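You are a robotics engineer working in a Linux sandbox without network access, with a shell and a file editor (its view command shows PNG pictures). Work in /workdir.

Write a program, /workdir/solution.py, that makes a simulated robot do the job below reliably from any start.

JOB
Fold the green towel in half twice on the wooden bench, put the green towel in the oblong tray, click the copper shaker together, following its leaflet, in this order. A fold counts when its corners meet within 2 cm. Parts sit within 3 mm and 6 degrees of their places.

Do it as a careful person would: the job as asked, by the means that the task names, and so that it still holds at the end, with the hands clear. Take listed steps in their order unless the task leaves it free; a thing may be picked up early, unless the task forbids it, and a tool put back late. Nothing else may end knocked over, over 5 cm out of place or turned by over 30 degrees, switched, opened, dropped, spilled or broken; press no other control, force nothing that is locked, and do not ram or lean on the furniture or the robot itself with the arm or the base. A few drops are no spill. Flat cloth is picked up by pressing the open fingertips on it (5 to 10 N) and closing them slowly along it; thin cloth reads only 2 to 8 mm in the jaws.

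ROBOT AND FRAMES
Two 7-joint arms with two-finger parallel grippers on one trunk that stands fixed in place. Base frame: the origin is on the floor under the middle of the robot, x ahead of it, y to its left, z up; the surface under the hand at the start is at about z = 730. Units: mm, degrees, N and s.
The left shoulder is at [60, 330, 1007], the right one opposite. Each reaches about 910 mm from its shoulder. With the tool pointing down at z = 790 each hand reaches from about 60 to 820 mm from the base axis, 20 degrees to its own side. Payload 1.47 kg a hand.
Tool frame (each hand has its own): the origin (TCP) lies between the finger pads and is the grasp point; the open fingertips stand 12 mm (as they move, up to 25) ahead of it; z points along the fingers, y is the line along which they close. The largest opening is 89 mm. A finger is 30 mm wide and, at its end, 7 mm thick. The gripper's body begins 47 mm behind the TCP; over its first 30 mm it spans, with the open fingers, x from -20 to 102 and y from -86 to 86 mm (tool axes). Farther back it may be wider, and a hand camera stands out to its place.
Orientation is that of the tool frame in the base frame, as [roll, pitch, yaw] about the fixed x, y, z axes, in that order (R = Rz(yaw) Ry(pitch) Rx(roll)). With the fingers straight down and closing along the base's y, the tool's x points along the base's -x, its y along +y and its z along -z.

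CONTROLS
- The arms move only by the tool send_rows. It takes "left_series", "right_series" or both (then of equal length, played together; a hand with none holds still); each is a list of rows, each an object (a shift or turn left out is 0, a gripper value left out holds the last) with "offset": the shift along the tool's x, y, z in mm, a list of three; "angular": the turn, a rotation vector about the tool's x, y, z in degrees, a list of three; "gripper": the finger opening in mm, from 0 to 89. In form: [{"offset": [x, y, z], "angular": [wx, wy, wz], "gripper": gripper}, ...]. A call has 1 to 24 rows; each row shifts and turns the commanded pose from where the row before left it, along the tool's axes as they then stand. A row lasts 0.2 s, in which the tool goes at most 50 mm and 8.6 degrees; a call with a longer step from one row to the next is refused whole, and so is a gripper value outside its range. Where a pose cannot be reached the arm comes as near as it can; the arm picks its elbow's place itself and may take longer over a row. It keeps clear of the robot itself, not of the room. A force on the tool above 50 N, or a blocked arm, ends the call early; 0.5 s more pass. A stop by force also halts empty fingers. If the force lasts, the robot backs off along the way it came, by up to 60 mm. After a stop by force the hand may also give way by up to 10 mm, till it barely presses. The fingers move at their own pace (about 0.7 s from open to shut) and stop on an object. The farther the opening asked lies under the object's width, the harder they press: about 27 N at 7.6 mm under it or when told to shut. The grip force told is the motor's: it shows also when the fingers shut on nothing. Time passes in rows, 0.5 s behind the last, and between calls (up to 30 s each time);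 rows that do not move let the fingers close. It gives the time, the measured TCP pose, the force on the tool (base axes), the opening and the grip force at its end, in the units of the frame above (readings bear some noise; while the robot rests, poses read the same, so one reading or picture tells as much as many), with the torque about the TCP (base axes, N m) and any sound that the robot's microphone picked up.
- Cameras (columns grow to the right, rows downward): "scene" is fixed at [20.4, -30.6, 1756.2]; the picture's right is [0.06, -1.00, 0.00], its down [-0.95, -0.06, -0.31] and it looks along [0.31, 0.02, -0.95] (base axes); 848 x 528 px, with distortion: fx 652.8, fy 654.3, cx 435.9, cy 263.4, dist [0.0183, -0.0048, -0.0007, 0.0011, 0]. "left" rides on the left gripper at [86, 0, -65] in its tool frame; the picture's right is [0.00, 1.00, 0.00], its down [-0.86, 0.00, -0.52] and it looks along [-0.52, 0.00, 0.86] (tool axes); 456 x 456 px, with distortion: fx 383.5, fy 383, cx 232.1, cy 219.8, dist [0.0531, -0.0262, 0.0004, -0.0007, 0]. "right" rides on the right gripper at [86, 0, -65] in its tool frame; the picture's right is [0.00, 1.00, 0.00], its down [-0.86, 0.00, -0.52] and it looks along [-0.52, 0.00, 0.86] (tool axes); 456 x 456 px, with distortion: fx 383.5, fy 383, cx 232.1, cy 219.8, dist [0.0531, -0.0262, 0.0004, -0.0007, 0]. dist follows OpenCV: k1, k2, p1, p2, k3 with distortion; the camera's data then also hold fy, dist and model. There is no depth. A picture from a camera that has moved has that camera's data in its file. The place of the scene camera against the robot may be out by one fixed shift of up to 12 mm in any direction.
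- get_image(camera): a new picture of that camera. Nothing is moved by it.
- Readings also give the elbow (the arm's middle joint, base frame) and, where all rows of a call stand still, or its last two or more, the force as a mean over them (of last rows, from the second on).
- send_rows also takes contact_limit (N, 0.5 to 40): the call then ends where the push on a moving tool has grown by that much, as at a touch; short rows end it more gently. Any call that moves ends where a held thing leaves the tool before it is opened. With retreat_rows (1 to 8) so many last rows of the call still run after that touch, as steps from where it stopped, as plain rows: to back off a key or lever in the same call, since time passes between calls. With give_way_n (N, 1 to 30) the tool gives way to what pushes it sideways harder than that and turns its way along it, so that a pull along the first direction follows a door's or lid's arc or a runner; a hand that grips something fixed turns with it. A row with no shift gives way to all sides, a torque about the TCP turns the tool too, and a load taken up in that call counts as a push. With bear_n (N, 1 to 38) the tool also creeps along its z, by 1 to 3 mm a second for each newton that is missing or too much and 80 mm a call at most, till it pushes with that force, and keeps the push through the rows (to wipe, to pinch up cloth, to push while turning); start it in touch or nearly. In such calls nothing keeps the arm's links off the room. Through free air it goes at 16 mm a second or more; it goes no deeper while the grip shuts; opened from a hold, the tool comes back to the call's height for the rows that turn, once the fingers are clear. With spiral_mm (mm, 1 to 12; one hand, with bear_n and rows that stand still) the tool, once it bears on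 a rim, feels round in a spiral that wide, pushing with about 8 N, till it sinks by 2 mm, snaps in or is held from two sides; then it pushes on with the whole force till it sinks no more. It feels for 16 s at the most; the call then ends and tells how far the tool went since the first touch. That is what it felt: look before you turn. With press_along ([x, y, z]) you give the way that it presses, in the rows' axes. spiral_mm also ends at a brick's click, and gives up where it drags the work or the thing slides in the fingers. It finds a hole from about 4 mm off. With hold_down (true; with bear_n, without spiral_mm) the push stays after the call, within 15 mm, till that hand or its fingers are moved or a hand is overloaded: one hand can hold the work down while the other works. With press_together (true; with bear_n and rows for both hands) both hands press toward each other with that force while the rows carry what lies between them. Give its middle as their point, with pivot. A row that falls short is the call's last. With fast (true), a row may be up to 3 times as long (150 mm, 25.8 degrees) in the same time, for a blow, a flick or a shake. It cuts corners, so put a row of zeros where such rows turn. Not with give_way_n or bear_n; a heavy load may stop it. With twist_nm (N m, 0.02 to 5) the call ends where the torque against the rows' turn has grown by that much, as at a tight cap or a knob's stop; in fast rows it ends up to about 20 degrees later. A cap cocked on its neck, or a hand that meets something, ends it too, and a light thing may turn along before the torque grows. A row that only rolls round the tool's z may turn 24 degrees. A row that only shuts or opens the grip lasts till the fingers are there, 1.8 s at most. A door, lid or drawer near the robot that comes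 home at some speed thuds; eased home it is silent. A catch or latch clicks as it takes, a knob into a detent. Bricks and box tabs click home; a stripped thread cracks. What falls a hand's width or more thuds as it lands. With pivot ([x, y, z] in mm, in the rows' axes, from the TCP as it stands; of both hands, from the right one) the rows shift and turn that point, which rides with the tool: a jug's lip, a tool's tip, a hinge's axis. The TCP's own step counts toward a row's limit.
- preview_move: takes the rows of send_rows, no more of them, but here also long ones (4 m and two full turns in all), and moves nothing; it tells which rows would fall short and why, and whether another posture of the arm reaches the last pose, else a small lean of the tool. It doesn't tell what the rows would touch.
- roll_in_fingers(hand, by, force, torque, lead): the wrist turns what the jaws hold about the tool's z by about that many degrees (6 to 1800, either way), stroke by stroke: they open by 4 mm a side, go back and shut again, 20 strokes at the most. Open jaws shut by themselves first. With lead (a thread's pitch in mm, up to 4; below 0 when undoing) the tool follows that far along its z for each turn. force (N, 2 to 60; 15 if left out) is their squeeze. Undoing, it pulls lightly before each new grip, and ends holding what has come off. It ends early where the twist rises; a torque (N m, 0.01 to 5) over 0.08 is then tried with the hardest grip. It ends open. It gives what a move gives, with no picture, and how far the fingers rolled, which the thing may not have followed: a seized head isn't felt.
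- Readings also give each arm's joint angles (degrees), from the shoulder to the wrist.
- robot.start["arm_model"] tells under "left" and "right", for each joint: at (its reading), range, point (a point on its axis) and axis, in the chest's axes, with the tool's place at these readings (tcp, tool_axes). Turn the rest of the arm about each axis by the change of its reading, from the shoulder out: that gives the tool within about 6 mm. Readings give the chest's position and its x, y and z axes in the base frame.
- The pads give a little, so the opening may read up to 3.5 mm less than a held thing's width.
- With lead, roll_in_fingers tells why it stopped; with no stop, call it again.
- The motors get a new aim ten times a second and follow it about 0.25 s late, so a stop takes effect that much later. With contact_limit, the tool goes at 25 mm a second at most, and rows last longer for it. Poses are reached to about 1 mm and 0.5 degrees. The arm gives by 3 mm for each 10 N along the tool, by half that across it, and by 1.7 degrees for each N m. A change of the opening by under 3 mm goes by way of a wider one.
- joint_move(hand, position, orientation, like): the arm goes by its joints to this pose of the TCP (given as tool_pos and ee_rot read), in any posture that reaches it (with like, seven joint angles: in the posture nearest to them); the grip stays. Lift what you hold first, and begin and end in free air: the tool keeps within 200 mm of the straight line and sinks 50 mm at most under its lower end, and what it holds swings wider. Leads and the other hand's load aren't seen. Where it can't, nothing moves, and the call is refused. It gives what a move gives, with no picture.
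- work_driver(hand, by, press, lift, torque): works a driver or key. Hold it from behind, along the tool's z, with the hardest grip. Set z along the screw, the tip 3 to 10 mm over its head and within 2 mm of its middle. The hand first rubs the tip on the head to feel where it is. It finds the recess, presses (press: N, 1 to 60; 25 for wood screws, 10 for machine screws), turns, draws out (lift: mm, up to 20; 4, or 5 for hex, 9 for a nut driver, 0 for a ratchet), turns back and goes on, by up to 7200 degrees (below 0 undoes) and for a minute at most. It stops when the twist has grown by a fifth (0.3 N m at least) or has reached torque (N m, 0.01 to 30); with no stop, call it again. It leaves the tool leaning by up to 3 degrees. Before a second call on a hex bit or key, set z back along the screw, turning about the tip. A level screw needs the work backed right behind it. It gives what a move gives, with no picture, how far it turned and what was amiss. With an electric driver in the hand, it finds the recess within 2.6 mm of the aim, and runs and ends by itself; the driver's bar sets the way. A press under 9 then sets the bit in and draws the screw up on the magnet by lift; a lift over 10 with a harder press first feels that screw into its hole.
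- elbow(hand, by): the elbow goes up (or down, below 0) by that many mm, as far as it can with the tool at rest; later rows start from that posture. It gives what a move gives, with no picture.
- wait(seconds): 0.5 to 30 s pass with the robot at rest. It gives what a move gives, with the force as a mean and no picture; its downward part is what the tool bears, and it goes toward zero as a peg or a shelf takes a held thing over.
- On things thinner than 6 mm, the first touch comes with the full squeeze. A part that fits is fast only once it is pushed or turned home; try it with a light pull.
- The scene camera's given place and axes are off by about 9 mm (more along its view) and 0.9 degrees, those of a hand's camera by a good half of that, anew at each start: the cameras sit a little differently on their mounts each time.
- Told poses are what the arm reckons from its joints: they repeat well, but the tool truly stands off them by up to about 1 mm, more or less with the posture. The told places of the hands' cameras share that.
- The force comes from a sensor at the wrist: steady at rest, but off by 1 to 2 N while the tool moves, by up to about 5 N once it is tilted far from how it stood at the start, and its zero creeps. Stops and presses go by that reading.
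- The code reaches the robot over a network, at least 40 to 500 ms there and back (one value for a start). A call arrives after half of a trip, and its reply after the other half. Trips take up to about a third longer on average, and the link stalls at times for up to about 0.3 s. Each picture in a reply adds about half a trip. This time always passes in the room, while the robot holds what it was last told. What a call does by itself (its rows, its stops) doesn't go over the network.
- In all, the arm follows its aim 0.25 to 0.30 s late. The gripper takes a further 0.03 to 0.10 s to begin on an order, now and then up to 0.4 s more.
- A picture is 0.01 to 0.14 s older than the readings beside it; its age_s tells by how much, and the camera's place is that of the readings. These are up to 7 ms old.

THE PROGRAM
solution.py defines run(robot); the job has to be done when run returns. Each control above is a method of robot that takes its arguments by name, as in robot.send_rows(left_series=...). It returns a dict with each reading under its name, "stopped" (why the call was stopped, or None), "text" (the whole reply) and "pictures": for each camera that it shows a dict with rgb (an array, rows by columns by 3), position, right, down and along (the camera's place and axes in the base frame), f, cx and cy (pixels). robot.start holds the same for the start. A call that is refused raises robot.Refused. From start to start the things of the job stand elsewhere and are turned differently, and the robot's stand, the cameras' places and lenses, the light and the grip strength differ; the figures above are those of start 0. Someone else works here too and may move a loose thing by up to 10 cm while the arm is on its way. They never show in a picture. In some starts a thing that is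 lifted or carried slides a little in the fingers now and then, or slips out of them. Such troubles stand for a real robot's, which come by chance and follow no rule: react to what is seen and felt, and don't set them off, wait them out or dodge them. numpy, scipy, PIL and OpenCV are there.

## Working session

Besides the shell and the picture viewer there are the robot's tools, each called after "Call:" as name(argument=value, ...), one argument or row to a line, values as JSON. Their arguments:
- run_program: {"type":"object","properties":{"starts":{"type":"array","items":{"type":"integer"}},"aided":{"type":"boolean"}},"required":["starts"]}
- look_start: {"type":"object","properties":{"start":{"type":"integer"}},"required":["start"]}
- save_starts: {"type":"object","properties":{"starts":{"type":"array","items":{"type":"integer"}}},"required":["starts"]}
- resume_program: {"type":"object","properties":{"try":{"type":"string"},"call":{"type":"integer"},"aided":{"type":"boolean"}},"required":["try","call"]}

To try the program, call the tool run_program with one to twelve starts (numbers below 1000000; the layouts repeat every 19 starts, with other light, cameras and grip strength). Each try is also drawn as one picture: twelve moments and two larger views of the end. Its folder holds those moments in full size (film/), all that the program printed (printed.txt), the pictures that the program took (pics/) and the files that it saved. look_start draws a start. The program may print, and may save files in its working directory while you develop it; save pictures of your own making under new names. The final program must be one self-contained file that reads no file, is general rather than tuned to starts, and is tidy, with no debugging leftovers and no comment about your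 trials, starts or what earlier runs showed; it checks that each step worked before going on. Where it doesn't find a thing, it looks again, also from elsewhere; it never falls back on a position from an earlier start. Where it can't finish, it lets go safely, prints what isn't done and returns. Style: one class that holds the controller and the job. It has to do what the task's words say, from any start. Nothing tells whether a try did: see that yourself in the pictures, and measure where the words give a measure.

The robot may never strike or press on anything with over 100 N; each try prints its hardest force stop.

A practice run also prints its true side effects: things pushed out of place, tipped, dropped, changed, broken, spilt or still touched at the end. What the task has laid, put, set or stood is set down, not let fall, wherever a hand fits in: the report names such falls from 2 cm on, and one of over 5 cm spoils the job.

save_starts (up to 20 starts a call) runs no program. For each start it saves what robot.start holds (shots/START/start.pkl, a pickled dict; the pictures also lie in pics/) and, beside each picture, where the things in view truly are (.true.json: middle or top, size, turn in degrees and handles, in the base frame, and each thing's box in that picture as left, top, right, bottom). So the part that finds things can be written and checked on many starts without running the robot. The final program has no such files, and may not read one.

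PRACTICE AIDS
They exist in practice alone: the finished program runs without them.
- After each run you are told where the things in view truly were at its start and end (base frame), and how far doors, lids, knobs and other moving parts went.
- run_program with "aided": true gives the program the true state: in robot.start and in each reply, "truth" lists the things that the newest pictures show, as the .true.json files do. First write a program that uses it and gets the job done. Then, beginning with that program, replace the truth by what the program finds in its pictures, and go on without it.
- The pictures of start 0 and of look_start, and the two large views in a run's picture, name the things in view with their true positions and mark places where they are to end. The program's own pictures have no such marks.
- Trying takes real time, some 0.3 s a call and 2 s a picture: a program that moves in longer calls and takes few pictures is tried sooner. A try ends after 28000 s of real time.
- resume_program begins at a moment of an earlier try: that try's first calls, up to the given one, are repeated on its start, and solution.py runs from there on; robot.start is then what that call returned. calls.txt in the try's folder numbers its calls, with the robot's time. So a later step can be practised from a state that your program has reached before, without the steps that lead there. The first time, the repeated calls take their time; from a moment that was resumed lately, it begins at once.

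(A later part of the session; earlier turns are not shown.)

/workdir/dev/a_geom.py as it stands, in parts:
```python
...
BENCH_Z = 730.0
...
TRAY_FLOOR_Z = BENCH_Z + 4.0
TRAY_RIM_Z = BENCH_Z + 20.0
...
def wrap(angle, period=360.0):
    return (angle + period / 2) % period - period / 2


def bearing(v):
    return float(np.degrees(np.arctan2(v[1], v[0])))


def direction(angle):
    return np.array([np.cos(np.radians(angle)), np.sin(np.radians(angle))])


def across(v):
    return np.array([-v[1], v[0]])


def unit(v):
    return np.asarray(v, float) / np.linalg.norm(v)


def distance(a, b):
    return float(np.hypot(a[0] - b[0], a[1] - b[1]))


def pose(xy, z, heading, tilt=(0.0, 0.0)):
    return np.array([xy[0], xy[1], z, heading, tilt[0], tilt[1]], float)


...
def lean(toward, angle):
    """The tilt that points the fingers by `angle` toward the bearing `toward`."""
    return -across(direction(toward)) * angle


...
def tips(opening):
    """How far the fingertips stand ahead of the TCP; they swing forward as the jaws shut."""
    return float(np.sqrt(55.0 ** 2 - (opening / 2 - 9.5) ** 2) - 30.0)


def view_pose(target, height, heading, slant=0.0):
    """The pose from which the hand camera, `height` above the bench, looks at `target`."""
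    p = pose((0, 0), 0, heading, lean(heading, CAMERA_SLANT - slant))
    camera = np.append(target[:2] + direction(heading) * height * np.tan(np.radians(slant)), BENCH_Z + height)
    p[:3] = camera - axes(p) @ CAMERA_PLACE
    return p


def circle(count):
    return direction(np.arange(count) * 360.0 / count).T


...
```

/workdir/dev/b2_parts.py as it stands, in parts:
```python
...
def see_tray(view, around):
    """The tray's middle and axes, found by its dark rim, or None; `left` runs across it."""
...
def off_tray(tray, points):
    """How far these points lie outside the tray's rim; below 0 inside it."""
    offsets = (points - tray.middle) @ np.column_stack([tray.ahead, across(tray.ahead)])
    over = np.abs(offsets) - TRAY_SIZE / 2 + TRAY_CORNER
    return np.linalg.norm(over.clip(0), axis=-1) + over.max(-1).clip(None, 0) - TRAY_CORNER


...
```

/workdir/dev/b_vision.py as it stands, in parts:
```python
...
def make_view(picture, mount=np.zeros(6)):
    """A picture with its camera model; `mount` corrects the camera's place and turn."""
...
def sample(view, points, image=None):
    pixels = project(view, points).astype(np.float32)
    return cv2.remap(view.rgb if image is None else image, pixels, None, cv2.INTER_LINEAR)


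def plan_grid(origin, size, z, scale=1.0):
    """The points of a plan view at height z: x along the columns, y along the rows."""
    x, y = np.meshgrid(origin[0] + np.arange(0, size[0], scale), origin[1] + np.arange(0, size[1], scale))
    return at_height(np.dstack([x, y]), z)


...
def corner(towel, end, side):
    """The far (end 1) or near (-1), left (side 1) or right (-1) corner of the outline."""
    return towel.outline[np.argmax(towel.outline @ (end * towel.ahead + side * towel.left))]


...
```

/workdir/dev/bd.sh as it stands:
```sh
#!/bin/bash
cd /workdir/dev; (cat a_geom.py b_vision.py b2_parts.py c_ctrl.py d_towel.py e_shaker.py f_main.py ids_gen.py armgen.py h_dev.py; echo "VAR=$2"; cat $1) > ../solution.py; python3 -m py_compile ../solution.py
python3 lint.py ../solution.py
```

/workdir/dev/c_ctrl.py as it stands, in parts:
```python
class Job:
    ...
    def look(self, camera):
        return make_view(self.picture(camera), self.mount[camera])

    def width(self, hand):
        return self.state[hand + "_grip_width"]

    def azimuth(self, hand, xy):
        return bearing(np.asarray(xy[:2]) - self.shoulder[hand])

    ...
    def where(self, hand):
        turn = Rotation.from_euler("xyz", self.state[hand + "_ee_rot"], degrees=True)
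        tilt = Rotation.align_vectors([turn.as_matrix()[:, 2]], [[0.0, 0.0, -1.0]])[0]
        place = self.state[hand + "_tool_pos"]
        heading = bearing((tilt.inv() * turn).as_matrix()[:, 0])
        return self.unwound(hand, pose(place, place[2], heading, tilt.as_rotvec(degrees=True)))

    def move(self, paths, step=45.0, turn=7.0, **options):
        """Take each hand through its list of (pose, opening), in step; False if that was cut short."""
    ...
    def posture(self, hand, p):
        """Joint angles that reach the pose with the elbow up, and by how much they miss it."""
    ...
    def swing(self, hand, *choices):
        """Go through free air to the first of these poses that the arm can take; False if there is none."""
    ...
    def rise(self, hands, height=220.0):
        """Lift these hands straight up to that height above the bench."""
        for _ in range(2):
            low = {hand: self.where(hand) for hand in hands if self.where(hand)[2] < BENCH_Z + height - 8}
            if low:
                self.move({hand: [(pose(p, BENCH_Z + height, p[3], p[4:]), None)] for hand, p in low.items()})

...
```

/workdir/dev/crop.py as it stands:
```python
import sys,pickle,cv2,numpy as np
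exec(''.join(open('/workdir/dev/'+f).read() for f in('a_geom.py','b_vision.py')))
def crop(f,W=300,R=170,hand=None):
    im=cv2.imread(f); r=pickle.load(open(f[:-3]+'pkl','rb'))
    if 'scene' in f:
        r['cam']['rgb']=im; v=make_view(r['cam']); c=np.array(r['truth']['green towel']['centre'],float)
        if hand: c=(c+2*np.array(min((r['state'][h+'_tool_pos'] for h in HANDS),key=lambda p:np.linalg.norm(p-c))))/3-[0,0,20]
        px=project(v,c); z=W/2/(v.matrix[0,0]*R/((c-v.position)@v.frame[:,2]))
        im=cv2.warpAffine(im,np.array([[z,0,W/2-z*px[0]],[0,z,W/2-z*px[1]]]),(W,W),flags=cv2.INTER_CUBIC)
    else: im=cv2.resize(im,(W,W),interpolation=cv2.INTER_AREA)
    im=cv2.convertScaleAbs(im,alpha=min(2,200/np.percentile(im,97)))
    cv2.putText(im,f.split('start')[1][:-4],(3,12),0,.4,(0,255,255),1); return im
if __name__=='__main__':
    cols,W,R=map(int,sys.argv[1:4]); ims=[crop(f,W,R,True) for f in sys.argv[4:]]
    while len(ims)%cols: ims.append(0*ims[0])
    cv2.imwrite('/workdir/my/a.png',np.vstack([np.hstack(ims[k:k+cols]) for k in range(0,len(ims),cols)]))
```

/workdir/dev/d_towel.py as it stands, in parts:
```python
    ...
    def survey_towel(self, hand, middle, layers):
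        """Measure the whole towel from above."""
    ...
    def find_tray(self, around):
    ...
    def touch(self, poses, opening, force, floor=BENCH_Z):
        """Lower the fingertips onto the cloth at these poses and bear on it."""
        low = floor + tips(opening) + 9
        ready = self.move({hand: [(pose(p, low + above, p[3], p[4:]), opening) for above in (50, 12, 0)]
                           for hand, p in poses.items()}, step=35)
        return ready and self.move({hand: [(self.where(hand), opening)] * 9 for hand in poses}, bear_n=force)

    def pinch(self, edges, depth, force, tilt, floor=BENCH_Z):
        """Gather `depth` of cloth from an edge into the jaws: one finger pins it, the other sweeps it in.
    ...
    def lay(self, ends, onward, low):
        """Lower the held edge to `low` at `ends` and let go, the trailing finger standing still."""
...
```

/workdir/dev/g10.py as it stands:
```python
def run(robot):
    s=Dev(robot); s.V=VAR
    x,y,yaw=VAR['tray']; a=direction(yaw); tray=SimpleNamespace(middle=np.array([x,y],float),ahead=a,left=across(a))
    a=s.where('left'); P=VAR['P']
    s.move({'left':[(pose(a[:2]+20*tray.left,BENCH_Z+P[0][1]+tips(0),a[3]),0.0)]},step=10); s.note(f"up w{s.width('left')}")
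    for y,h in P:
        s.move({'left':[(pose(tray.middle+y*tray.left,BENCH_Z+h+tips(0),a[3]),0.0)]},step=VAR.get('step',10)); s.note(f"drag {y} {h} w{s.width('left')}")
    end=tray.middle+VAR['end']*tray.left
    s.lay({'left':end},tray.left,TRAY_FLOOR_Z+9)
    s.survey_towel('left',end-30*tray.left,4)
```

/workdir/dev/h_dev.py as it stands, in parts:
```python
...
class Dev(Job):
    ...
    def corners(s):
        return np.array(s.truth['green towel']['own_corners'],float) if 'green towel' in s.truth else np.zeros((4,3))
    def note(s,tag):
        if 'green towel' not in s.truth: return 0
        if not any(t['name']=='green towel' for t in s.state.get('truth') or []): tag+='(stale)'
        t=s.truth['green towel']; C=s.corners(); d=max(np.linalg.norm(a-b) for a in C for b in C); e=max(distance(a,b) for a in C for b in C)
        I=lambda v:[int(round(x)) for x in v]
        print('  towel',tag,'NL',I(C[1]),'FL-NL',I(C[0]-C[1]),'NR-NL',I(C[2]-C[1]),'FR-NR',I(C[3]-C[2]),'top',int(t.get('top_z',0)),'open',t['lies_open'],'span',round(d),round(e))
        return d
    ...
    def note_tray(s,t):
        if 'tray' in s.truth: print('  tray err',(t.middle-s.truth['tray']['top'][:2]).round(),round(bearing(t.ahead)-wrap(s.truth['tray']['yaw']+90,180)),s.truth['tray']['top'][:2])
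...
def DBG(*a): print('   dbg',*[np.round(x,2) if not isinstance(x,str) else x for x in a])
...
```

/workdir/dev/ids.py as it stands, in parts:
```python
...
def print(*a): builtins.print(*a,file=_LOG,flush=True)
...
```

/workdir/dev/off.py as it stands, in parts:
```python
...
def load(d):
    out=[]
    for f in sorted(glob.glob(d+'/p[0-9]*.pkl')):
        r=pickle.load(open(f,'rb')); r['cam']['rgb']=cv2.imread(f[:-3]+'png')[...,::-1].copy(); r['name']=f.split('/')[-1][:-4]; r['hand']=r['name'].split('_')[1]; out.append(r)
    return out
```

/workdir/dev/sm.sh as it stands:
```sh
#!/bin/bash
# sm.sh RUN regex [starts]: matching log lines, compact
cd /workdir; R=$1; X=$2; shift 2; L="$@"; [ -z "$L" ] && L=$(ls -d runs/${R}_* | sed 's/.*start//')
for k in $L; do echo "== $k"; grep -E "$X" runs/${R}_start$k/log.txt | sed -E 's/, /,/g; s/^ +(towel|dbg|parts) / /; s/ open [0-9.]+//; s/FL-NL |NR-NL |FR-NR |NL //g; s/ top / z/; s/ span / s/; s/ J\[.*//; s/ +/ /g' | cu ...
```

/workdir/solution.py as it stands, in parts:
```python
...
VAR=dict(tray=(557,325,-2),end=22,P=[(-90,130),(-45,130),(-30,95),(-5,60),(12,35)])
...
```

```bash
cd /workdir/dev; ./bd.sh g10.py "dict(tray=(557,325,-2),end=30,P=[(25,70)],step=45)"
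```

```text
(no output)
```

Call:
resume_program(
  try="042_start13",
  call=110,
  aided=true,
)

```text
start 13: the program ran to its end; ended at 210 s after 8 calls; force stops 0; side effects: none; picture: runs/048_start13/film.png
truly, at the start (base frame, mm): green towel middle [610.0, -12.0, 731.0], its own corners [[770.0, 201.0, 731.0], [470.0, 207.0, 731.0], [457.0, -215.0, 731.0], [757.0, -221.0, 732.0]], 100% lying open; wooden bench top [699.0, -301.0, 730.0], turned 90.0 degrees; tray top [557.0, 325.0, 734.0], turned -92.0 degrees; shaker boot middle [616.0, -306.0, 739.0], turned -133.0 degrees; shaker tin middle [642.0, -427.0, 774.0], turned -113.0 degrees; strainer middle [518.0, -366.0, 737.0], turned -82.0 degrees; shaker dome middle [738.0, -314.0, 751.0], turned 172.0 degrees; shaker cap middle [448.0, -403.0, 739.0], turned 95.0 degrees; blue box inner wall middle [578.0, -501.0, 731.0], turned to 0.0 degrees (shut 90.0, open 0.0); blue box right front ear middle [463.0, -554.0, 731.0], turned to -0.0 degrees (shut 90.0, open 0.0); blue box wall top middle [578.0, -528.0, 731.0], turned to -0.0 degrees (shut 90.0, open 0.0); blue box front wall middle [578.0, -555.0, 731.0], turned to -0.0 degrees (shut 90.0, open 0.0); blue box right side middle [463.0, -666.0, 731.0], turned to 0.0 degrees (shut 90.0, open 0.0)
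truly, at the end (base frame, mm): green towel middle [561.0, 341.0, 743.0], its own corners [[459.0, 271.0, 739.0], [466.0, 256.0, 735.0], [460.0, 287.0, 741.0], [457.0, 287.0, 737.0]], 26% lying open; wooden bench top [699.0, -301.0, 730.0], turned 90.0 degrees; tray top [557.0, 325.0, 734.0], turned -92.0 degrees; shaker boot middle [616.0, -306.0, 739.0], turned -133.0 degrees; shaker tin middle [642.0, -427.0, 774.0], turned -113.0 degrees; strainer middle [518.0, -366.0, 737.0], turned -82.0 degrees; shaker dome middle [738.0, -314.0, 751.0], turned 172.0 degrees; shaker cap middle [448.0, -403.0, 739.0], turned 95.0 degrees; oblong tray middle [557.0, 325.0, 740.0], turned -92.0 degrees; ring handle middle [555.0, 530.0, 760.0], turned 90.0 degrees; green shot cup middle [640.0, 530.0, 758.0], turned 90.0 degrees; blue box right front ear middle [463.0, -554.0, 731.0], turned to -0.0 degrees (shut 90.0, open 0.0); yellow shot cup middle [720.0, 530.0, 758.0], turned 90.0 degrees; cover ring middle [555.0, 605.0, 736.0], turned 90.0 degrees; blue shot cup middle [640.0, 605.0, 758.0], turned 90.0 degrees; blue box right side middle [463.0, -666.0, 731.0], turned to 0.0 degrees (shut 90.0, open 0.0)
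truly, parts that move: blue box inner wall turns from 90 (shut) to 0 (open) degrees: 0 at the start, 0 to 0 on the way, 0 at the end; blue box right front ear turns from 90 (shut) to 0 (open) degrees: -0 at the start, -0 to -0 on the way, -0 at the end; blue box wall top turns from 90 (shut) to 0 (open) degrees: -0 at the start, -0 to -0 on the way, -0 at the end; blue box front wall turns from 90 (shut) to 0 (open) degrees: -0 at the start, -0 to -0 on the way, -0 at the end; blue box right side turns from 90 (shut) to 0 (open) degrees: 0 at the start, 0 to 0 on the way, 0 at the end
```

```bash
cd /workdir/dev; for r in 043 044 046 047 048; do ./sm.sh $r '^  towel'; done
```

```text
== 13
 drag 156 w10.0 [455,74,731] [-1,-3,2] [5,7,5] [-4,1,-2] z814 s12 12
 drag 212 w10.0 [456,129,731] [-1,-2,3] [4,9,6] [-4,1,-2] z814 s12 12
 drag 267 w10.0 [461,166,731] [-4,8,1] [0,21,5] [-4,1,-2] z815 s23 22
 drag 323 w10.0 [466,227,756] [-8,8,-9] [-4,20,-13] [-4,1,-2] z814 s27 22
 down [467,231,741] [-7,15,0] [-4,30,0] [-4,0,-3] z778 s31 31
 opened [467,231,741] [-8,15,-1] [-5,30,1] [-4,-1,-4] z775 s31 30
== 13
 drag 156 w10.0 [456,101,731] [-1,-1,3] [5,15,5] [-4,2,-1] z850 s18 18
 drag 212 w10.0 [457,154,731] [-2,0,4] [6,15,6] [-4,2,-2] z850 s18 17
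 drag 267 w10.0 [459,187,731] [-1,3,2] [9,21,14] [-4,-1,-3] z850 s27 23
 drag 323 w10.0 [462,244,735] [-3,6,3] [6,26,6] [-3,-2,-2] z849 s27 27
 down [462,244,735] [-4,6,6] [-1,23,6] [-1,-1,-2] z776 s24 23
 opened [462,244,735] [-4,6,6] [2,24,6] [-5,-2,-3] z768 s25 24
== 13
 up w10.0 [482,39,731] [-7,-2,3] [-8,-4,32] [5,1,-12] z891 s33 9
 drag -90 130 w10.0 [467,211,731] [-4,-1,6] [6,2,32] [9,7,-14] z892 s33 21
 drag -45 130 w10.0 [487,254,735] [-9,-1,1] [-9,-10,31] [7,4,-14] z893 s34 13
 drag -30 95 w10.0 [487,254,735] [-10,-2,0] [-15,7,3] [14,1,0] z857 s17 17
 drag -5 60 w10.0 [487,254,735] [-10,-2,0] [-16,0,1] [15,5,2] z822 s16 16
 drag 12 35 w10.0 [487,254,735] [-10,-2,0] [-15,-1,1] [14,6,2] z797 s15 15
 down [487,254,735] [-8,-5,1] [-6,2,11] [7,0,-8] z783 s13 11
 opened [487,254,735] [-8,-7,1] [-6,4,4] [4,-2,0] z779 s12 11
== 13
 up w10.0 [477,67,731] [17,-48,8] [15,-76,45] [0,3,-5] z894 s90 77
 drag -90 130 w10.0 [464,222,736] [56,-49,8] [35,-64,42] [1,0,-3] z894 s84 74
 drag -45 130 w10.0 [480,263,735] [28,-25,1] [18,-54,38] [-2,5,-5] z895 s68 57
 drag -30 95 w9.5 [477,268,735] [31,-25,0] [25,-53,15] [-6,4,2] z859 s60 59
 drag -5 60 w9.5 [475,274,740] [34,-31,-5] [43,-59,12] [-6,6,1] z825 s74 73
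 drag 12 35 w9.5 [477,278,751] [32,-35,-16] [52,-60,15] [0,6,-11] z801 s81 79
 down [474,278,745] [34,-33,-7] [59,-42,32] [4,1,-11] z787 s79 75
 opened [474,278,745] [32,-33,-10] [52,-45,18] [8,5,-12] z786 s72 72
== 13
 up w10.0 [454,-4,731] [-1,-3,2] [4,7,4] [-4,2,-1] z834 s12 12
 drag 25 70 w10.0 [466,256,735] [-7,16,4] [-3,31,4] [-5,2,-2] z833 s34 34
 down [466,256,735] [-7,15,4] [-6,31,6] [-3,0,-3] z779 s32 32
 opened [466,256,735] [-7,15,4] [-6,31,6] [-3,0,-4] z778 s32 32
```

```bash
cd /workdir/dev
cat > g10.py <<'E'
def run(robot):
    s=Dev(robot); s.V=VAR
    x,y,yaw=VAR['tray']; a=direction(yaw); tray=SimpleNamespace(middle=np.array([x,y],float),ahead=a,left=across(a))
    a=s.where('left'); P=VAR['P']; T=lean(a[3],VAR.get('roll',0)); Y=a[3]+VAR.get('yaw',0)
    s.move({'left':[(pose(a[:2]+20*tray.left,BENCH_Z+P[0][1]+tips(0),Y,T),0.0)]},step=10); s.note(f"up w{s.width('left')}")
    if VAR.get('pics'):
        q=view_pose(tray.middle-[60,110],150,-175+180+VAR.get('pa',0),-62); print(q,s.posture('right',q)[1])
    for y,h in P:
        s.move({'left':[(pose(tray.middle+y*tray.left,BENCH_Z+h+tips(0),Y,T),0.0)]},step=VAR.get('step',10)); s.note(f"drag {y} {h} w{s.width('left')}")
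    end=tray.middle+VAR['end']*tray.left
    if 'yaw' in VAR: s.move({'left':[(pose(end-10*tray.left,BENCH_Z+40+tips(0),a[3]),0.0)]},step=10)
    s.lay({'left':end},tray.left,TRAY_FLOOR_Z+9)
    s.survey_towel('left',end-30*tray.left,4)
E
./bd.sh g10.py "dict(tray=(557,325,-2),end=28,P=[(-115,75),(-60,75),(-5,75)],roll=-25)"
```

```text
(no output)
```

Call:
resume_program(
  try="042_start13",
  call=110,
  aided=true,
)

```text
start 13: the program ran to its end; ended at 216 s after 10 calls; force stops 0; side effects: none; picture: runs/049_start13/film.png
truly, at the start (base frame, mm): green towel middle [610.0, -12.0, 731.0], its own corners [[770.0, 201.0, 731.0], [470.0, 207.0, 731.0], [457.0, -215.0, 731.0], [757.0, -221.0, 732.0]], 100% lying open; wooden bench top [699.0, -301.0, 730.0], turned 90.0 degrees; tray top [557.0, 325.0, 734.0], turned -92.0 degrees; shaker boot middle [616.0, -306.0, 739.0], turned -133.0 degrees; shaker tin middle [642.0, -427.0, 774.0], turned -113.0 degrees; strainer middle [518.0, -366.0, 737.0], turned -82.0 degrees; shaker dome middle [738.0, -314.0, 751.0], turned 172.0 degrees; shaker cap middle [448.0, -403.0, 739.0], turned 95.0 degrees; blue box inner wall middle [578.0, -501.0, 731.0], turned to 0.0 degrees (shut 90.0, open 0.0); blue box right front ear middle [463.0, -554.0, 731.0], turned to -0.0 degrees (shut 90.0, open 0.0); blue box wall top middle [578.0, -528.0, 731.0], turned to -0.0 degrees (shut 90.0, open 0.0); blue box front wall middle [578.0, -555.0, 731.0], turned to -0.0 degrees (shut 90.0, open 0.0); blue box right side middle [463.0, -666.0, 731.0], turned to 0.0 degrees (shut 90.0, open 0.0)
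truly, at the end (base frame, mm): green towel middle [550.0, 322.0, 743.0], its own corners [[433.0, 280.0, 741.0], [436.0, 262.0, 735.0], [441.0, 299.0, 741.0], [437.0, 304.0, 738.0]], 25% lying open; wooden bench top [699.0, -301.0, 730.0], turned 90.0 degrees; tray top [557.0, 325.0, 734.0], turned -92.0 degrees; shaker boot middle [616.0, -306.0, 739.0], turned -133.0 degrees; shaker tin middle [642.0, -427.0, 774.0], turned -113.0 degrees; strainer middle [518.0, -366.0, 737.0], turned -82.0 degrees; shaker dome middle [738.0, -314.0, 751.0], turned 172.0 degrees; shaker cap middle [448.0, -403.0, 739.0], turned 95.0 degrees; oblong tray middle [557.0, 325.0, 740.0], turned -92.0 degrees; ring handle middle [555.0, 530.0, 760.0], turned 90.0 degrees; green shot cup middle [640.0, 530.0, 758.0], turned 90.0 degrees; blue box right front ear middle [463.0, -554.0, 731.0], turned to -0.0 degrees (shut 90.0, open 0.0); yellow shot cup middle [720.0, 530.0, 758.0], turned 90.0 degrees; cover ring middle [555.0, 605.0, 736.0], turned 90.0 degrees; blue shot cup middle [640.0, 605.0, 758.0], turned 90.0 degrees; blue box right side middle [463.0, -666.0, 731.0], turned to 0.0 degrees (shut 90.0, open 0.0)
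truly, parts that move: blue box inner wall turns from 90 (shut) to 0 (open) degrees: 0 at the start, 0 to 0 on the way, 0 at the end; blue box right front ear turns from 90 (shut) to 0 (open) degrees: -0 at the start, -0 to -0 on the way, -0 at the end; blue box wall top turns from 90 (shut) to 0 (open) degrees: -0 at the start, -0 to -0 on the way, -0 at the end; blue box front wall turns from 90 (shut) to 0 (open) degrees: -0 at the start, -0 to -0 on the way, -0 at the end; blue box right side turns from 90 (shut) to 0 (open) degrees: 0 at the start, 0 to 0 on the way, 0 at the end
```

```bash
cd /workdir/dev; ./sm.sh 049 '^  towel'
```

```text
== 13
 up w10.0 [430,15,731] [-2,9,1] [14,-7,26] [-11,15,-4] z862 s34 23
 drag -115 75 w10.0 [424,173,731] [0,11,2] [19,-17,27] [-10,12,-3] z862 s42 34
 drag -60 75 w10.0 [426,208,732] [-2,6,14] [8,9,31] [-6,14,-2] z861 s37 23
 drag -5 75 w10.0 [435,263,735] [-4,19,0] [9,3,24] [-8,12,-3] z861 s32 21
 down [436,263,735] [-3,18,6] [5,37,7] [-3,6,-4] z779 s43 43
 opened [436,262,735] [-3,18,6] [5,37,6] [-4,5,-3] z772 s42 42
```

```bash
cd /workdir/dev; grep -H -m1 "" ../runs/026_*/log.txt | cut -c9-150; W=90 ./sm.sh 026 '^  towel' | awk '/^==/{on=0;print} /FOLD2|fold2|F2/{on=1} on' | cut -c1-90 | head -90
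```

```text
026_start15/log.txt:#1 [run<<module>] wait t=60.5 
== 15
```

```bash
cd /workdir/dev; ls -d ../runs/02[4-7]_*; grep -v '^#' ../runs/026_*/log.txt | head; sed -n 1,200p f4.py | tail -32 | cut -c1-220; grep -H -m1 "" ../runs/024_*/log.txt | cut -c9-150
```

```text
../runs/024_start0
../runs/024_start16
../runs/024_start2
../runs/024_start4
../runs/024_start5
../runs/024_start6
../runs/024_start7
../runs/024_start9
../runs/025_start0
../runs/025_start14
../runs/025_start15
../runs/025_start2
../runs/025_start4
../runs/025_start9
../runs/026_start15
../runs/027_start0
../runs/027_start14
../runs/027_start16
../runs/027_start2
../runs/027_start4
../runs/027_start5
../runs/027_start7
../runs/027_start9
  towel t60.5 NL [437, 247, 731] FL-NL [70, 9, 31] NR-NL [-14, -423, 0] FR-NR [82, 34, 24] top 769 open 0.51 span 441 440
  towel t63.4 NL [437, 247, 731] FL-NL [70, 9, 31] NR-NL [-14, -423, 0] FR-NR [82, 34, 24] top 769 open 0.51 span 441 440
  towel t64.8 NL [437, 247, 731] FL-NL [70, 9, 31] NR-NL [-14, -423, 0] FR-NR [82, 34, 24] top 769 open 0.51 span 441 440
  towel t66.1 NL [437, 247, 731] FL-NL [70, 9, 31] NR-NL [-14, -423, 0] FR-NR [82, 34, 24] top 769 open 0.51 span 441 440
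  towel t67.4 NL [437, 247, 731] FL-NL [70, 9, 31] NR-NL [-14, -423, 0] FR-NR [82, 34, 24] top 769 open 0.51 span 441 440
  towel t68.7 NL [437, 247, 731] FL-NL [70, 9, 31] NR-NL [-14, -423, 0] FR-NR [82, 34, 24] top 769 open 0.51 span 441 440
  towel t70.1 NL [437, 247, 731] FL-NL [70, 9, 31] NR-NL [-14, -423, 0] FR-NR [82, 34, 24] top 769 open 0.51 span 441 440
  towel t71.4 NL [437, 247, 731] FL-NL [70, 9, 31] NR-NL [-14, -423, 0] FR-NR [82, 34, 24] top 769 open 0.51 span 441 440
  towel t72.7 NL [437, 247, 731] FL-NL [70, 9, 31] NR-NL [-14, -423, 0] FR-NR [82, 34, 24] top 769 open 0.51 span 441 440
  towel t74.1 NL [437, 247, 731] FL-NL [70, 9, 31] NR-NL [-14, -423, 0] FR-NR [82, 34, 24] top 769 open 0.51 span 441 440
def run(robot):
    s=Dev(robot)
    for i in range(10):
        s.call('wait',seconds=0.5); s.note(f"t{s.state['time_s']}")
        if i in(0,9): s.look('left'); s.look('right'); s.look('scene')
024_start0/log.txt:0 {}
024_start16/log.txt:16 {'T': 'A', 'in2': 50, 'H2': 80, 'lift': 60}
024_start2/log.txt:2 {'T': 'A', 'lift': 60, 'in2': 60}
024_start4/log.txt:4 {'tS': 4, 'H2': 70, 'H1': 60}
024_start5/log.txt:5 {'T': 'A', 'tS': 0, 'p2': 0.65, 'H2': 145, 'lift': 70}
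024_start6/log.txt:6 {'in2': 60, 'in1': 45, 'D3': 56}
024_start7/log.txt:7 {'T': 'A', 'tS': 4, 'D2': 38, 'in1': 45, 'lift': 50, 'D3': 56}
024_start9/log.txt:9 {'D2': 52, 'D1': 44, 'lift': 40}
```

```bash
cd /workdir/dev; cat ml.py; head -8 g9.py | cut -c1-200; for d in ../runs/035_* ../runs/032_* ../runs/031_start17; do echo $d $(grep -m1 'find_tray<lay_in_tray' $d/log.txt | cut -c1-40); done
python3 - <<'E'
import json,glob
for k in range(19):
    T=json.load(open(glob.glob(f'/workdir/shots/{k}/**/*scene*.true.json',recursive=True)[0]))
    T=T if isinstance(T,list) else T.get('things',T)
    tr=[t for t in T if t['name']=='tray'][0]['top']
    o=[]
    for t in T:
        c=t.get('centre') or t.get('top')
        if c and 100<c[1]-tr[1]<330 and abs(c[0]-tr[0])<250 and 'foot_top_z' in t: o.append((int(c[1]-tr[1]),int(c[0]-tr[0]),int(t['foot_top_z'][1]-730),[int(s) for s in t.get('size',[])][:2]))
    print(k,tr[:2],sorted(o)[:3])
E
```

```text
import sys,glob,pickle
print(pickle.load(open(sorted(glob.glob(f'/workdir/runs/{sys.argv[1]}/p*_left.pkl'))[-1],'rb'))['mount'].round(3).tolist())
def run(robot):
    s=Dev(robot); s.V=VAR; s.mount['left']=np.array(VAR['ml'])
    towel=see_towel(s.look('left'),np.array(s.truth['green towel']['centre'][:2]),736.)
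    point=edge_point(towel,towel.middle,towel.left); hd=bearing(towel.ahead); out=towel.left
    s.swing('left',pose(point-40*out,BENCH_Z+170,hd))
    depth,force,tilt=66,10.,2.; opening=depth+6; back=depth-opening/2-tips(opening)*np.sin(np.radians(tilt))
    s.touch({'left':pose(point-out*back,0,hd,lean(bearing(-out),tilt))},opening,force)
    for a,b in((72,56),(56,42),(42,30),(30,20),(20,0)):
../runs/035_start0
../runs/035_start10
../runs/035_start12
../runs/035_start13
../runs/035_start16
../runs/035_start3
../runs/035_start5
../runs/035_start7
../runs/032_start1
../runs/032_start10
../runs/032_start11
../runs/032_start17
../runs/032_start18
../runs/032_start2
../runs/032_start4
../runs/032_start6
../runs/032_start8
../runs/032_start9
../runs/031_start17
0 [375.0, 375.0] []
1 [541.0, 354.0] []Traceback (most recent call last):
  File "<stdin>", line 5, in <module>
IndexError: list index out of range
```

```bash
cd /workdir/dev; for d in ../runs/035_* ../runs/032_* ../runs/031_start17; do echo -n "${d#../runs/} $(grep -m1 -B2 'slide<lay_in_tray' $d/log.txt | grep '^#' | tail -1 | cut -d' ' -f1); "; done; echo; grep -m1 -B6 'slide<lay_in_tray' ../runs/035_start13/log.txt | cut -c1-90
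python3 - <<'E'
import json,glob,pickle
for k in range(19):
    T={}
    for f in sorted(glob.glob(f'/workdir/runs/0[23]*_start{k}/p0[12]*.pkl')): 
        try: T={**pickle.load(open(f,'rb'))['truth'],**T}
        except Exception: pass
    if 'tray' not in T: print(k); continue
    tr=T['tray']['top']; o=[]
    for t in T.values():
        c=t.get('centre')
        if c and 120<c[1]-tr[1]<330 and abs(c[0]-tr[0])<250 and 'tray' not in t['name']: o.append((int(c[1]-tr[1]-min(t.get('size',[0,0])[:2])/2),int(c[0]-tr[0]),int(t.get('foot_top_z',[0,t.get('top_z',730)])[1]-730),t['name'][:12]))
    print(k,tr[:2],sorted(o)[:2])
E
```

```text
035_start0 #78; 035_start10 ; 035_start12 #103; 035_start13 #86; 035_start16 #98; 035_start3 #90; 035_start5 #86; 035_start7 #86; 032_start1 #97; 032_start10 ; 032_start11 #77; 032_start17 #93; 032_start18 #77; 032_start2 #84; 032_start4 #96; 032_start6 #85; 032_start8 #92; 032_start9 #75; 031_start17 #93; 
#83 PIC p020_left view_from_above<survey_towel
   dbg sides [147.22 145.67 210.06] [153.01 154.03 207.62]
#84 [view_from_above<find_tray] joint_move t=164.7 l [508.5, 324.1, 1082.0] [0, 0, -28] F[
#85 PIC p021_left view_from_above<find_tray
   dbg tray 0.74
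  tray err [ 1. -1.] 0 [557.0, 325.0]
#86 [slide<lay_in_tray] joint_move t=167.8 l [513.4, 99.1, 909.9] [-75, 0, 0] F[0.1, -0.1,
0 [375.0, 375.0] [(183, 65, 56, 'green shot c'), (183, 145, 56, 'yellow shot ')]
1 [541.0, 354.0] [(204, 49, 56, 'green shot c'), (204, 129, 56, 'yellow shot ')]
2 [499.0, 364.0] [(194, 41, 56, 'green shot c'), (194, 121, 56, 'yellow shot ')]
3 [644.0, 276.0] [(182, -4, 56, 'green shot c'), (182, 76, 56, 'yellow shot ')]
4 [427.0, 360.0] [(198, 63, 56, 'green shot c'), (198, 143, 56, 'yellow shot ')]
5 [504.0, 363.0] [(195, 36, 56, 'green shot c'), (195, 116, 56, 'yellow shot ')]
6 [390.0, 373.0] [(185, 50, 56, 'green shot c'), (185, 130, 56, 'yellow shot ')]
7 [474.0, 460.0] [(198, 66, 56, 'green shot c'), (198, 146, 56, 'yellow shot ')]
8 [581.0, 280.0] [(178, 59, 56, 'green shot c'), (178, 139, 56, 'yellow shot ')]
9 [559.0, 409.0] [(199, 31, 56, 'green shot c'), (199, 111, 56, 'yellow shot ')]
10 [432.0, 408.0] [(200, 58, 56, 'green shot c'), (200, 138, 56, 'yellow shot ')]
11 [468.0, 415.0] [(193, 22, 56, 'green shot c'), (193, 102, 56, 'yellow shot ')]
12 [627.0, 312.0] [(196, 13, 56, 'green shot c'), (196, 93, 56, 'yellow shot ')]
13 [557.0, 325.0] [(183, 83, 56, 'green shot c'), (183, 163, 56, 'yellow shot ')]
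14 [491.0, 415.0] [(193, -1, 56, 'green shot c'), (193, 79, 56, 'yellow shot ')]
15 [575.0, 367.0] [(191, 15, 56, 'green shot c'), (191, 95, 56, 'yellow shot ')]
16 [550.0, 451.0] [(207, -10, 56, 'green shot c'), (207, 70, 56, 'yellow shot ')]
17 [625.0, 328.0] [(180, 15, 56, 'green shot c'), (180, 95, 56, 'yellow shot ')]
18 [513.0, 420.0] [(188, 77, 56, 'green shot c'), (188, 157, 56, 'yellow shot ')]
```

```bash
cd /workdir/dev; cat > g12.py <<'E'
def run(robot):
    s=Dev(robot); V=s.V=VAR; s.mount['left']=np.array(VAR['ml'])
    tray=s.tray=see_tray(s.look('left'),s.where('left')[:2]); s.note_tray(tray)
    towel=s.survey_towel('left',np.array(s.truth['green towel']['centre'][:2]) if 'green towel' in s.truth else tray.middle-[0,260],4); s.note('FOLD2')
    def slide(p,stations,floor):
        s.rise(['left'],140); s.swing('left',pose(p,BENCH_Z+180,p[3])); s.touch({'left':p},70.,5.,floor+5)
        for sh,t in stations:
            s.move({'left':[(pose(p[:2]+sh,s.where('left')[2],p[3]+t),None)]},step=10,turn=7.6,bear_n=5); s.note('sl')
        s.rise(['left'])
    place=tray.middle-290*tray.left
    turn=wrap(bearing(tray.left)-bearing(corner(towel,1,-1)-corner(towel,-1,1)))
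    slide(pose(towel.middle,0,s.azimuth('left',(place+towel.middle)/2)-turn/2),[(place-towel.middle,0),(place-towel.middle,turn)],BENCH_Z); s.note('slid')
    towel=s.survey_towel('left',place,4); along=towel.outline@tray.left
    apex,stack=towel.outline[along.argmax()],towel.outline[along.argmin()]; out=unit(apex-stack); DBG('diag',distance(apex,stack),bearing(out))
    hd=bearing(out)-90; D=V.get('D',55)
    s.swing('left',pose(apex-40*out,BENCH_Z+170,hd))
    s.pinch({'left':(apex,out,hd)},D,V.get('F',10.),V.get('t',2.))
    a=pose(s.where('left')[:2]+20*out,BENCH_Z+V.get('h',55)+tips(0),bearing(tray.ahead))
    s.move({'left':[(a,0.)]},step=10); s.note(f"lifted w{s.width('left')}")
    E=distance(apex,stack)-D-82
    for y in(-60,10,E-40,E-10):
        s.move({'left':[(pose(tray.middle+y*tray.left,a[2],a[3]),0.)]},step=10); s.note(f"drag {y:.0f} w{s.width('left')}")
    s.lay({'left':tray.middle+E*tray.left},tray.left,TRAY_RIM_Z+8)
    towel=s.survey_towel('left',tray.middle,4); along=towel.outline@tray.left
    stack=towel.outline[along.argmin()]; out=unit(towel.outline[along.argmax()]-stack); mid=stack+129*out
    turn=wrap(bearing(tray.ahead)+35.4-bearing(out)); DBG('turn',turn,bearing(towel.ahead),mid-towel.middle)
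    slide(pose(mid,0,bearing(out)-90),[(0*mid,turn),(tray.middle-mid,turn)],TRAY_FLOOR_Z)
    towel=s.survey_towel('left',tray.middle,4); tray=s.find_tray(tray.middle); s.note('TRAY')
    DBG('inside',off_tray(tray,towel.outline).max(),towel.sides)
E
./bd.sh g12.py "dict(ml=$(python3 ml.py 035_start13))"
```

```text
(no output)
```

Call:
resume_program(
  try="035_start13",
  call=85,
  aided=true,
)

```text
start 13: the program ran to its end; ended at 231 s after 38 calls; force stops 0; side effects: none; picture: runs/050_start13/film.png
truly, at the start (base frame, mm): green towel middle [610.0, -12.0, 731.0], its own corners [[770.0, 201.0, 731.0], [470.0, 207.0, 731.0], [457.0, -215.0, 731.0], [757.0, -221.0, 732.0]], 100% lying open; wooden bench top [699.0, -301.0, 730.0], turned 90.0 degrees; tray top [557.0, 325.0, 734.0], turned -92.0 degrees; shaker boot middle [616.0, -306.0, 739.0], turned -133.0 degrees; shaker tin middle [642.0, -427.0, 774.0], turned -113.0 degrees; strainer middle [518.0, -366.0, 737.0], turned -82.0 degrees; shaker dome middle [738.0, -314.0, 751.0], turned 172.0 degrees; shaker cap middle [448.0, -403.0, 739.0], turned 95.0 degrees; blue box inner wall middle [578.0, -501.0, 731.0], turned to 0.0 degrees (shut 90.0, open 0.0); blue box right front ear middle [463.0, -554.0, 731.0], turned to -0.0 degrees (shut 90.0, open 0.0); blue box wall top middle [578.0, -528.0, 731.0], turned to -0.0 degrees (shut 90.0, open 0.0); blue box front wall middle [578.0, -555.0, 731.0], turned to -0.0 degrees (shut 90.0, open 0.0); blue box right side middle [463.0, -666.0, 731.0], turned to 0.0 degrees (shut 90.0, open 0.0)
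truly, at the end (base frame, mm): green towel middle [556.0, 347.0, 743.0], its own corners [[561.0, 229.0, 739.0], [564.0, 230.0, 735.0], [470.0, 258.0, 738.0], [505.0, 253.0, 735.0]], 24% lying open; wooden bench top [699.0, -301.0, 730.0], turned 90.0 degrees; tray top [557.0, 325.0, 734.0], turned -92.0 degrees; shaker boot middle [616.0, -306.0, 739.0], turned -133.0 degrees; shaker tin middle [642.0, -427.0, 774.0], turned -113.0 degrees; strainer middle [518.0, -366.0, 737.0], turned -82.0 degrees; shaker dome middle [738.0, -314.0, 751.0], turned 172.0 degrees; shaker cap middle [448.0, -403.0, 739.0], turned 95.0 degrees; oblong tray middle [557.0, 325.0, 740.0], turned -92.0 degrees; blue box right front ear middle [463.0, -554.0, 731.0], turned to -0.0 degrees (shut 90.0, open 0.0); ring handle middle [555.0, 530.0, 760.0], turned 90.0 degrees; blue box right side middle [463.0, -666.0, 731.0], turned to 0.0 degrees (shut 90.0, open 0.0); green shot cup middle [640.0, 530.0, 758.0], turned 90.0 degrees; blue box inner wall middle [578.0, -501.0, 731.0], turned to 0.0 degrees (shut 90.0, open 0.0); blue box wall top middle [578.0, -528.0, 731.0], turned to -0.0 degrees (shut 90.0, open 0.0); blue box front wall middle [578.0, -555.0, 731.0], turned to -0.0 degrees (shut 90.0, open 0.0)
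truly, parts that move: blue box inner wall turns from 90 (shut) to 0 (open) degrees: 0 at the start, 0 to 0 on the way, 0 at the end; blue box right front ear turns from 90 (shut) to 0 (open) degrees: -0 at the start, -0 to -0 on the way, -0 at the end; blue box wall top turns from 90 (shut) to 0 (open) degrees: -0 at the start, -0 to -0 on the way, -0 at the end; blue box front wall turns from 90 (shut) to 0 (open) degrees: -0 at the start, -0 to -0 on the way, -0 at the end; blue box right side turns from 90 (shut) to 0 (open) degrees: 0 at the start, 0 to 0 on the way, 0 at the end; blue box left front ear turns from 90 (shut) to 0 (open) degrees: -0 at the start, -0 to -0 on the way, -0 at the end
```

```bash
cd /workdir/dev; ./sm.sh 050 '^  towel|dbg|tray err|!!'; python3 crop.py 4 300 228 $(ls ../runs/050_*/p*_left.png | tail -n +2 | head -4) 2>&1 | tail -1
```

```text
== 13
 tray 0.77
 tray err [ 2. -1.] 0 [557.0,325.0]
 FOLD2 [446,206,731] [-3,0,2] [2,-4,7] [1,3,-4] z762 s8 6
 sl [485,142,731] [-3,0,2] [2,-4,7] [1,4,-4] z761 s8 6
 sl [541,-91,731] [2,-2,2] [1,4,8] [-3,-2,-5] z761 s9 6
 slid [541,-91,731] [2,-2,2] [1,4,8] [-3,-2,-5] z762 s9 6
 diag 247.46 86.52
 pinched w[6.5] [536,-90,731] [2,-3,2] [1,4,7] [-3,-2,-4] z768 s9 7
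 lifted w4.5 [540,-62,731] [2,-2,2] [0,5,7] [-2,-2,-4] z811 s9 7
 drag -60 w4.5 [545,77,731] [2,-2,2] [-1,9,6] [-3,-2,-3] z820 s12 11
 drag 10 w4.5 [567,149,731] [2,-1,2] [-3,10,5] [-3,-1,-2] z819 s13 13
 drag 70 w4.5 [561,211,762] [0,1,3] [-8,12,2] [-1,0,-2] z818 s15 15
 drag 100 w4.5 [564,230,735] [-1,1,3] [-10,13,7] [-1,0,-4] z819 s18 17
 down [564,231,735] [-1,0,3] [-11,13,8] [0,-1,-5] z792 s19 17
 opened [564,230,735] [-1,1,3] [-11,14,8] [0,-1,-5] z768 s20 18
 turn -54.74 -39.43 [ 2.19 -5.59]
 sl [564,231,735] [-2,0,5] [-87,55,7] [35,-27,-5] z796 s103 103
 sl [564,230,735] [-2,0,4] [-96,32,2] [38,-9,-1] z785 s101 101
 tray 0.78
 tray err [2. 1.] 0 [557.0,325.0]
 TRAY [564,230,735] [-3,-1,4] [-94,28,3] [35,-5,-3] z784 s98 98
 inside 0.76 [152.86 149.63 135.6 ]
```

```bash
cd /workdir/dev
cat > cn.py <<'E'
"""cn.py RUN_startN...: plan views of the corner stack in the last survey picture"""
import sys,glob,pickle,cv2,numpy as np
exec(''.join(open(f).read() for f in('a_geom.py','b_vision.py','b2_parts.py')))
def DBG(*a): pass
def load(f):
    d=pickle.load(open(f,'rb')); return make_view({**d['cam'],'rgb':cv2.imread(f[:-3]+'png')[...,::-1]},d['mount']),d
if __name__=='__main__':
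  out=[]
  for r in sys.argv[1:]:
    f=[f for f in sorted(glob.glob(f'/workdir/runs/{r}/p*_left.pkl')) if 'survey' in pickle.load(open(f,'rb'))['tag']][-1]
    v,d=load(f); C=np.array(d['truth']['green towel']['own_corners'],float); o=C[1,:2]-[25,25]
    im=sample(v,plan_grid(o,(110,110),740,1/3)).copy()
    for c,col in zip(C,((255,255,0),(255,0,0),(0,0,255),(255,0,255))): cv2.circle(im,tuple(int(x) for x in (c[:2]-o)*3),2,col,-1)
    out.append(im)
  out+=[out[0]*0]*(-len(out)%3)
  cv2.imwrite('/workdir/my/a.png',np.vstack([np.hstack(out[i:i+3]) for i in range(0,len(out),3)])[...,::-1])
E
python3 cn.py 035_start13 048_start13 031_start17 035_start5 035_start0 032_start4
```

```text
(no output)
```

View /workdir/my/a.png

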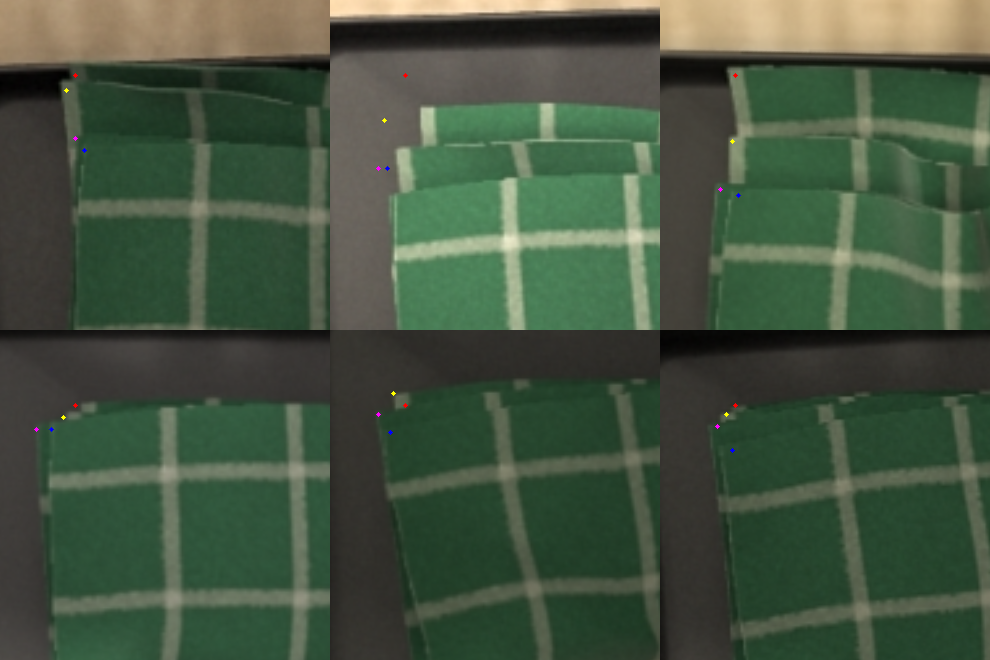

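```bash
cd /workdir/dev
cat > g13.py <<'E'
def run(robot):
    s=Dev(robot); V=s.V=VAR; s.note('before'); C=s.corners()
    for off,opening,force,shift in V['N']:
        p=pose(s.corners()[2,:2]+off,0,V.get('hd',90))
        s.rise(['left'],140); s.swing('left',pose(p,BENCH_Z+180,p[3])); s.touch({'left':p},opening,force,TRAY_FLOOR_Z+5); s.note('touch')
        for k in(1,2,3):
            s.move({'left':[(pose(p[:2]+np.array(shift)*k/3,s.where('left')[2],p[3]),None)]},step=5,bear_n=force); s.note(f"sl {s.state['left_force']}")
        s.rise(['left']); s.note('up')
    s.survey_towel('left',C[1,:2]+[100,70],4)
E
./bd.sh g13.py "dict(N=[((25,35),10.,4.,(0,-30))])"; tail -2 ../runs/048_start13/calls.txt | cut -c1-80
```

```text
117 210.4 s joint_move
118 210.4 s get_image
```

Call:
resume_program(
  try="048_start13",
  call=118,
  aided=true,
)

```text
start 13: the program ran to its end; ended at 227 s after 10 calls; force stops 0; side effects: none; picture: runs/051_start13/film.png
truly, at the start (base frame, mm): green towel middle [610.0, -12.0, 731.0], its own corners [[770.0, 201.0, 731.0], [470.0, 207.0, 731.0], [457.0, -215.0, 731.0], [757.0, -221.0, 732.0]], 100% lying open; wooden bench top [699.0, -301.0, 730.0], turned 90.0 degrees; tray top [557.0, 325.0, 734.0], turned -92.0 degrees; shaker boot middle [616.0, -306.0, 739.0], turned -133.0 degrees; shaker tin middle [642.0, -427.0, 774.0], turned -113.0 degrees; strainer middle [518.0, -366.0, 737.0], turned -82.0 degrees; shaker dome middle [738.0, -314.0, 751.0], turned 172.0 degrees; shaker cap middle [448.0, -403.0, 739.0], turned 95.0 degrees; blue box inner wall middle [578.0, -501.0, 731.0], turned to 0.0 degrees (shut 90.0, open 0.0); blue box right front ear middle [463.0, -554.0, 731.0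], turned to -0.0 degrees (shut 90.0, open 0.0); blue box wall top middle [578.0, -528.0, 731.0], turned to -0.0 degrees (shut 90.0, open 0.0); blue box front wall middle [578.0, -555.0, 731.0], turned to -0.0 degrees (shut 90.0, open 0.0); blue box right side middle [463.0, -666.0, 731.0], turned to 0.0 degrees (shut 90.0, open 0.0)
truly, at the end (base frame, mm): green towel middle [559.0, 332.0, 742.0], its own corners [[463.0, 252.0, 737.0], [467.0, 254.0, 735.0], [464.0, 258.0, 740.0], [460.0, 266.0, 738.0]], 26% lying open; wooden bench top [699.0, -301.0, 730.0], turned 90.0 degrees; tray top [557.0, 325.0, 734.0], turned -92.0 degrees; shaker boot middle [616.0, -306.0, 739.0], turned -133.0 degrees; shaker tin middle [642.0, -427.0, 774.0], turned -113.0 degrees; strainer middle [518.0, -366.0, 737.0], turned -82.0 degrees; shaker dome middle [738.0, -314.0, 751.0], turned 172.0 degrees; shaker cap middle [448.0, -403.0, 739.0], turned 95.0 degrees; oblong tray middle [557.0, 325.0, 740.0], turned -92.0 degrees; ring handle middle [555.0, 530.0, 760.0], turned 90.0 degrees; green shot cup middle [640.0, 530.0, 758.0], turned 90.0 degrees; yellow shot cup middle [720.0, 530.0, 758.0], turned 90.0 degrees; blue box right front ear middle [463.0, -554.0, 731.0], turned to -0.0 degrees (shut 90.0, open 0.0); cover ring middle [555.0, 605.0, 736.0], turned 90.0 degrees; blue shot cup middle [640.0, 605.0, 758.0], turned 90.0 degrees; blue box right side middle [463.0, -666.0, 731.0], turned to 0.0 degrees (shut 90.0, open 0.0)
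truly, parts that move: blue box inner wall turns from 90 (shut) to 0 (open) degrees: 0 at the start, 0 to 0 on the way, 0 at the end; blue box right front ear turns from 90 (shut) to 0 (open) degrees: -0 at the start, -0 to -0 on the way, -0 at the end; blue box wall top turns from 90 (shut) to 0 (open) degrees: -0 at the start, -0 to -0 on the way, -0 at the end; blue box front wall turns from 90 (shut) to 0 (open) degrees: -0 at the start, -0 to -0 on the way, -0 at the end; blue box right side turns from 90 (shut) to 0 (open) degrees: 0 at the start, 0 to 0 on the way, 0 at the end
```

```bash
cd /workdir/dev; ./sm.sh 051 '^  towel|dbg|tray err'
```

```text
== 13
 before [466,256,735] [-7,15,4] [-6,31,6] [-3,0,-4] z778 s32 32
 touch [467,256,735] [-7,15,5] [-7,31,7] [-3,0,-3] z778 s33 33
 sl [-0.4,2.4,4.4] [467,256,735] [-6,8,6] [-6,22,7] [-3,1,-3] z778 s25 25
 sl [-0.3,2.4,4.4] [467,255,735] [-4,0,4] [-5,11,6] [-2,3,-3] z777 s16 16
 sl [-0.6,2.7,5.2] [467,254,735] [-4,-2,1] [-5,3,6] [-2,9,-3] z778 s14 14
 up [467,254,735] [-4,-2,2] [-3,4,5] [-4,8,-2] z778 s14 14
```

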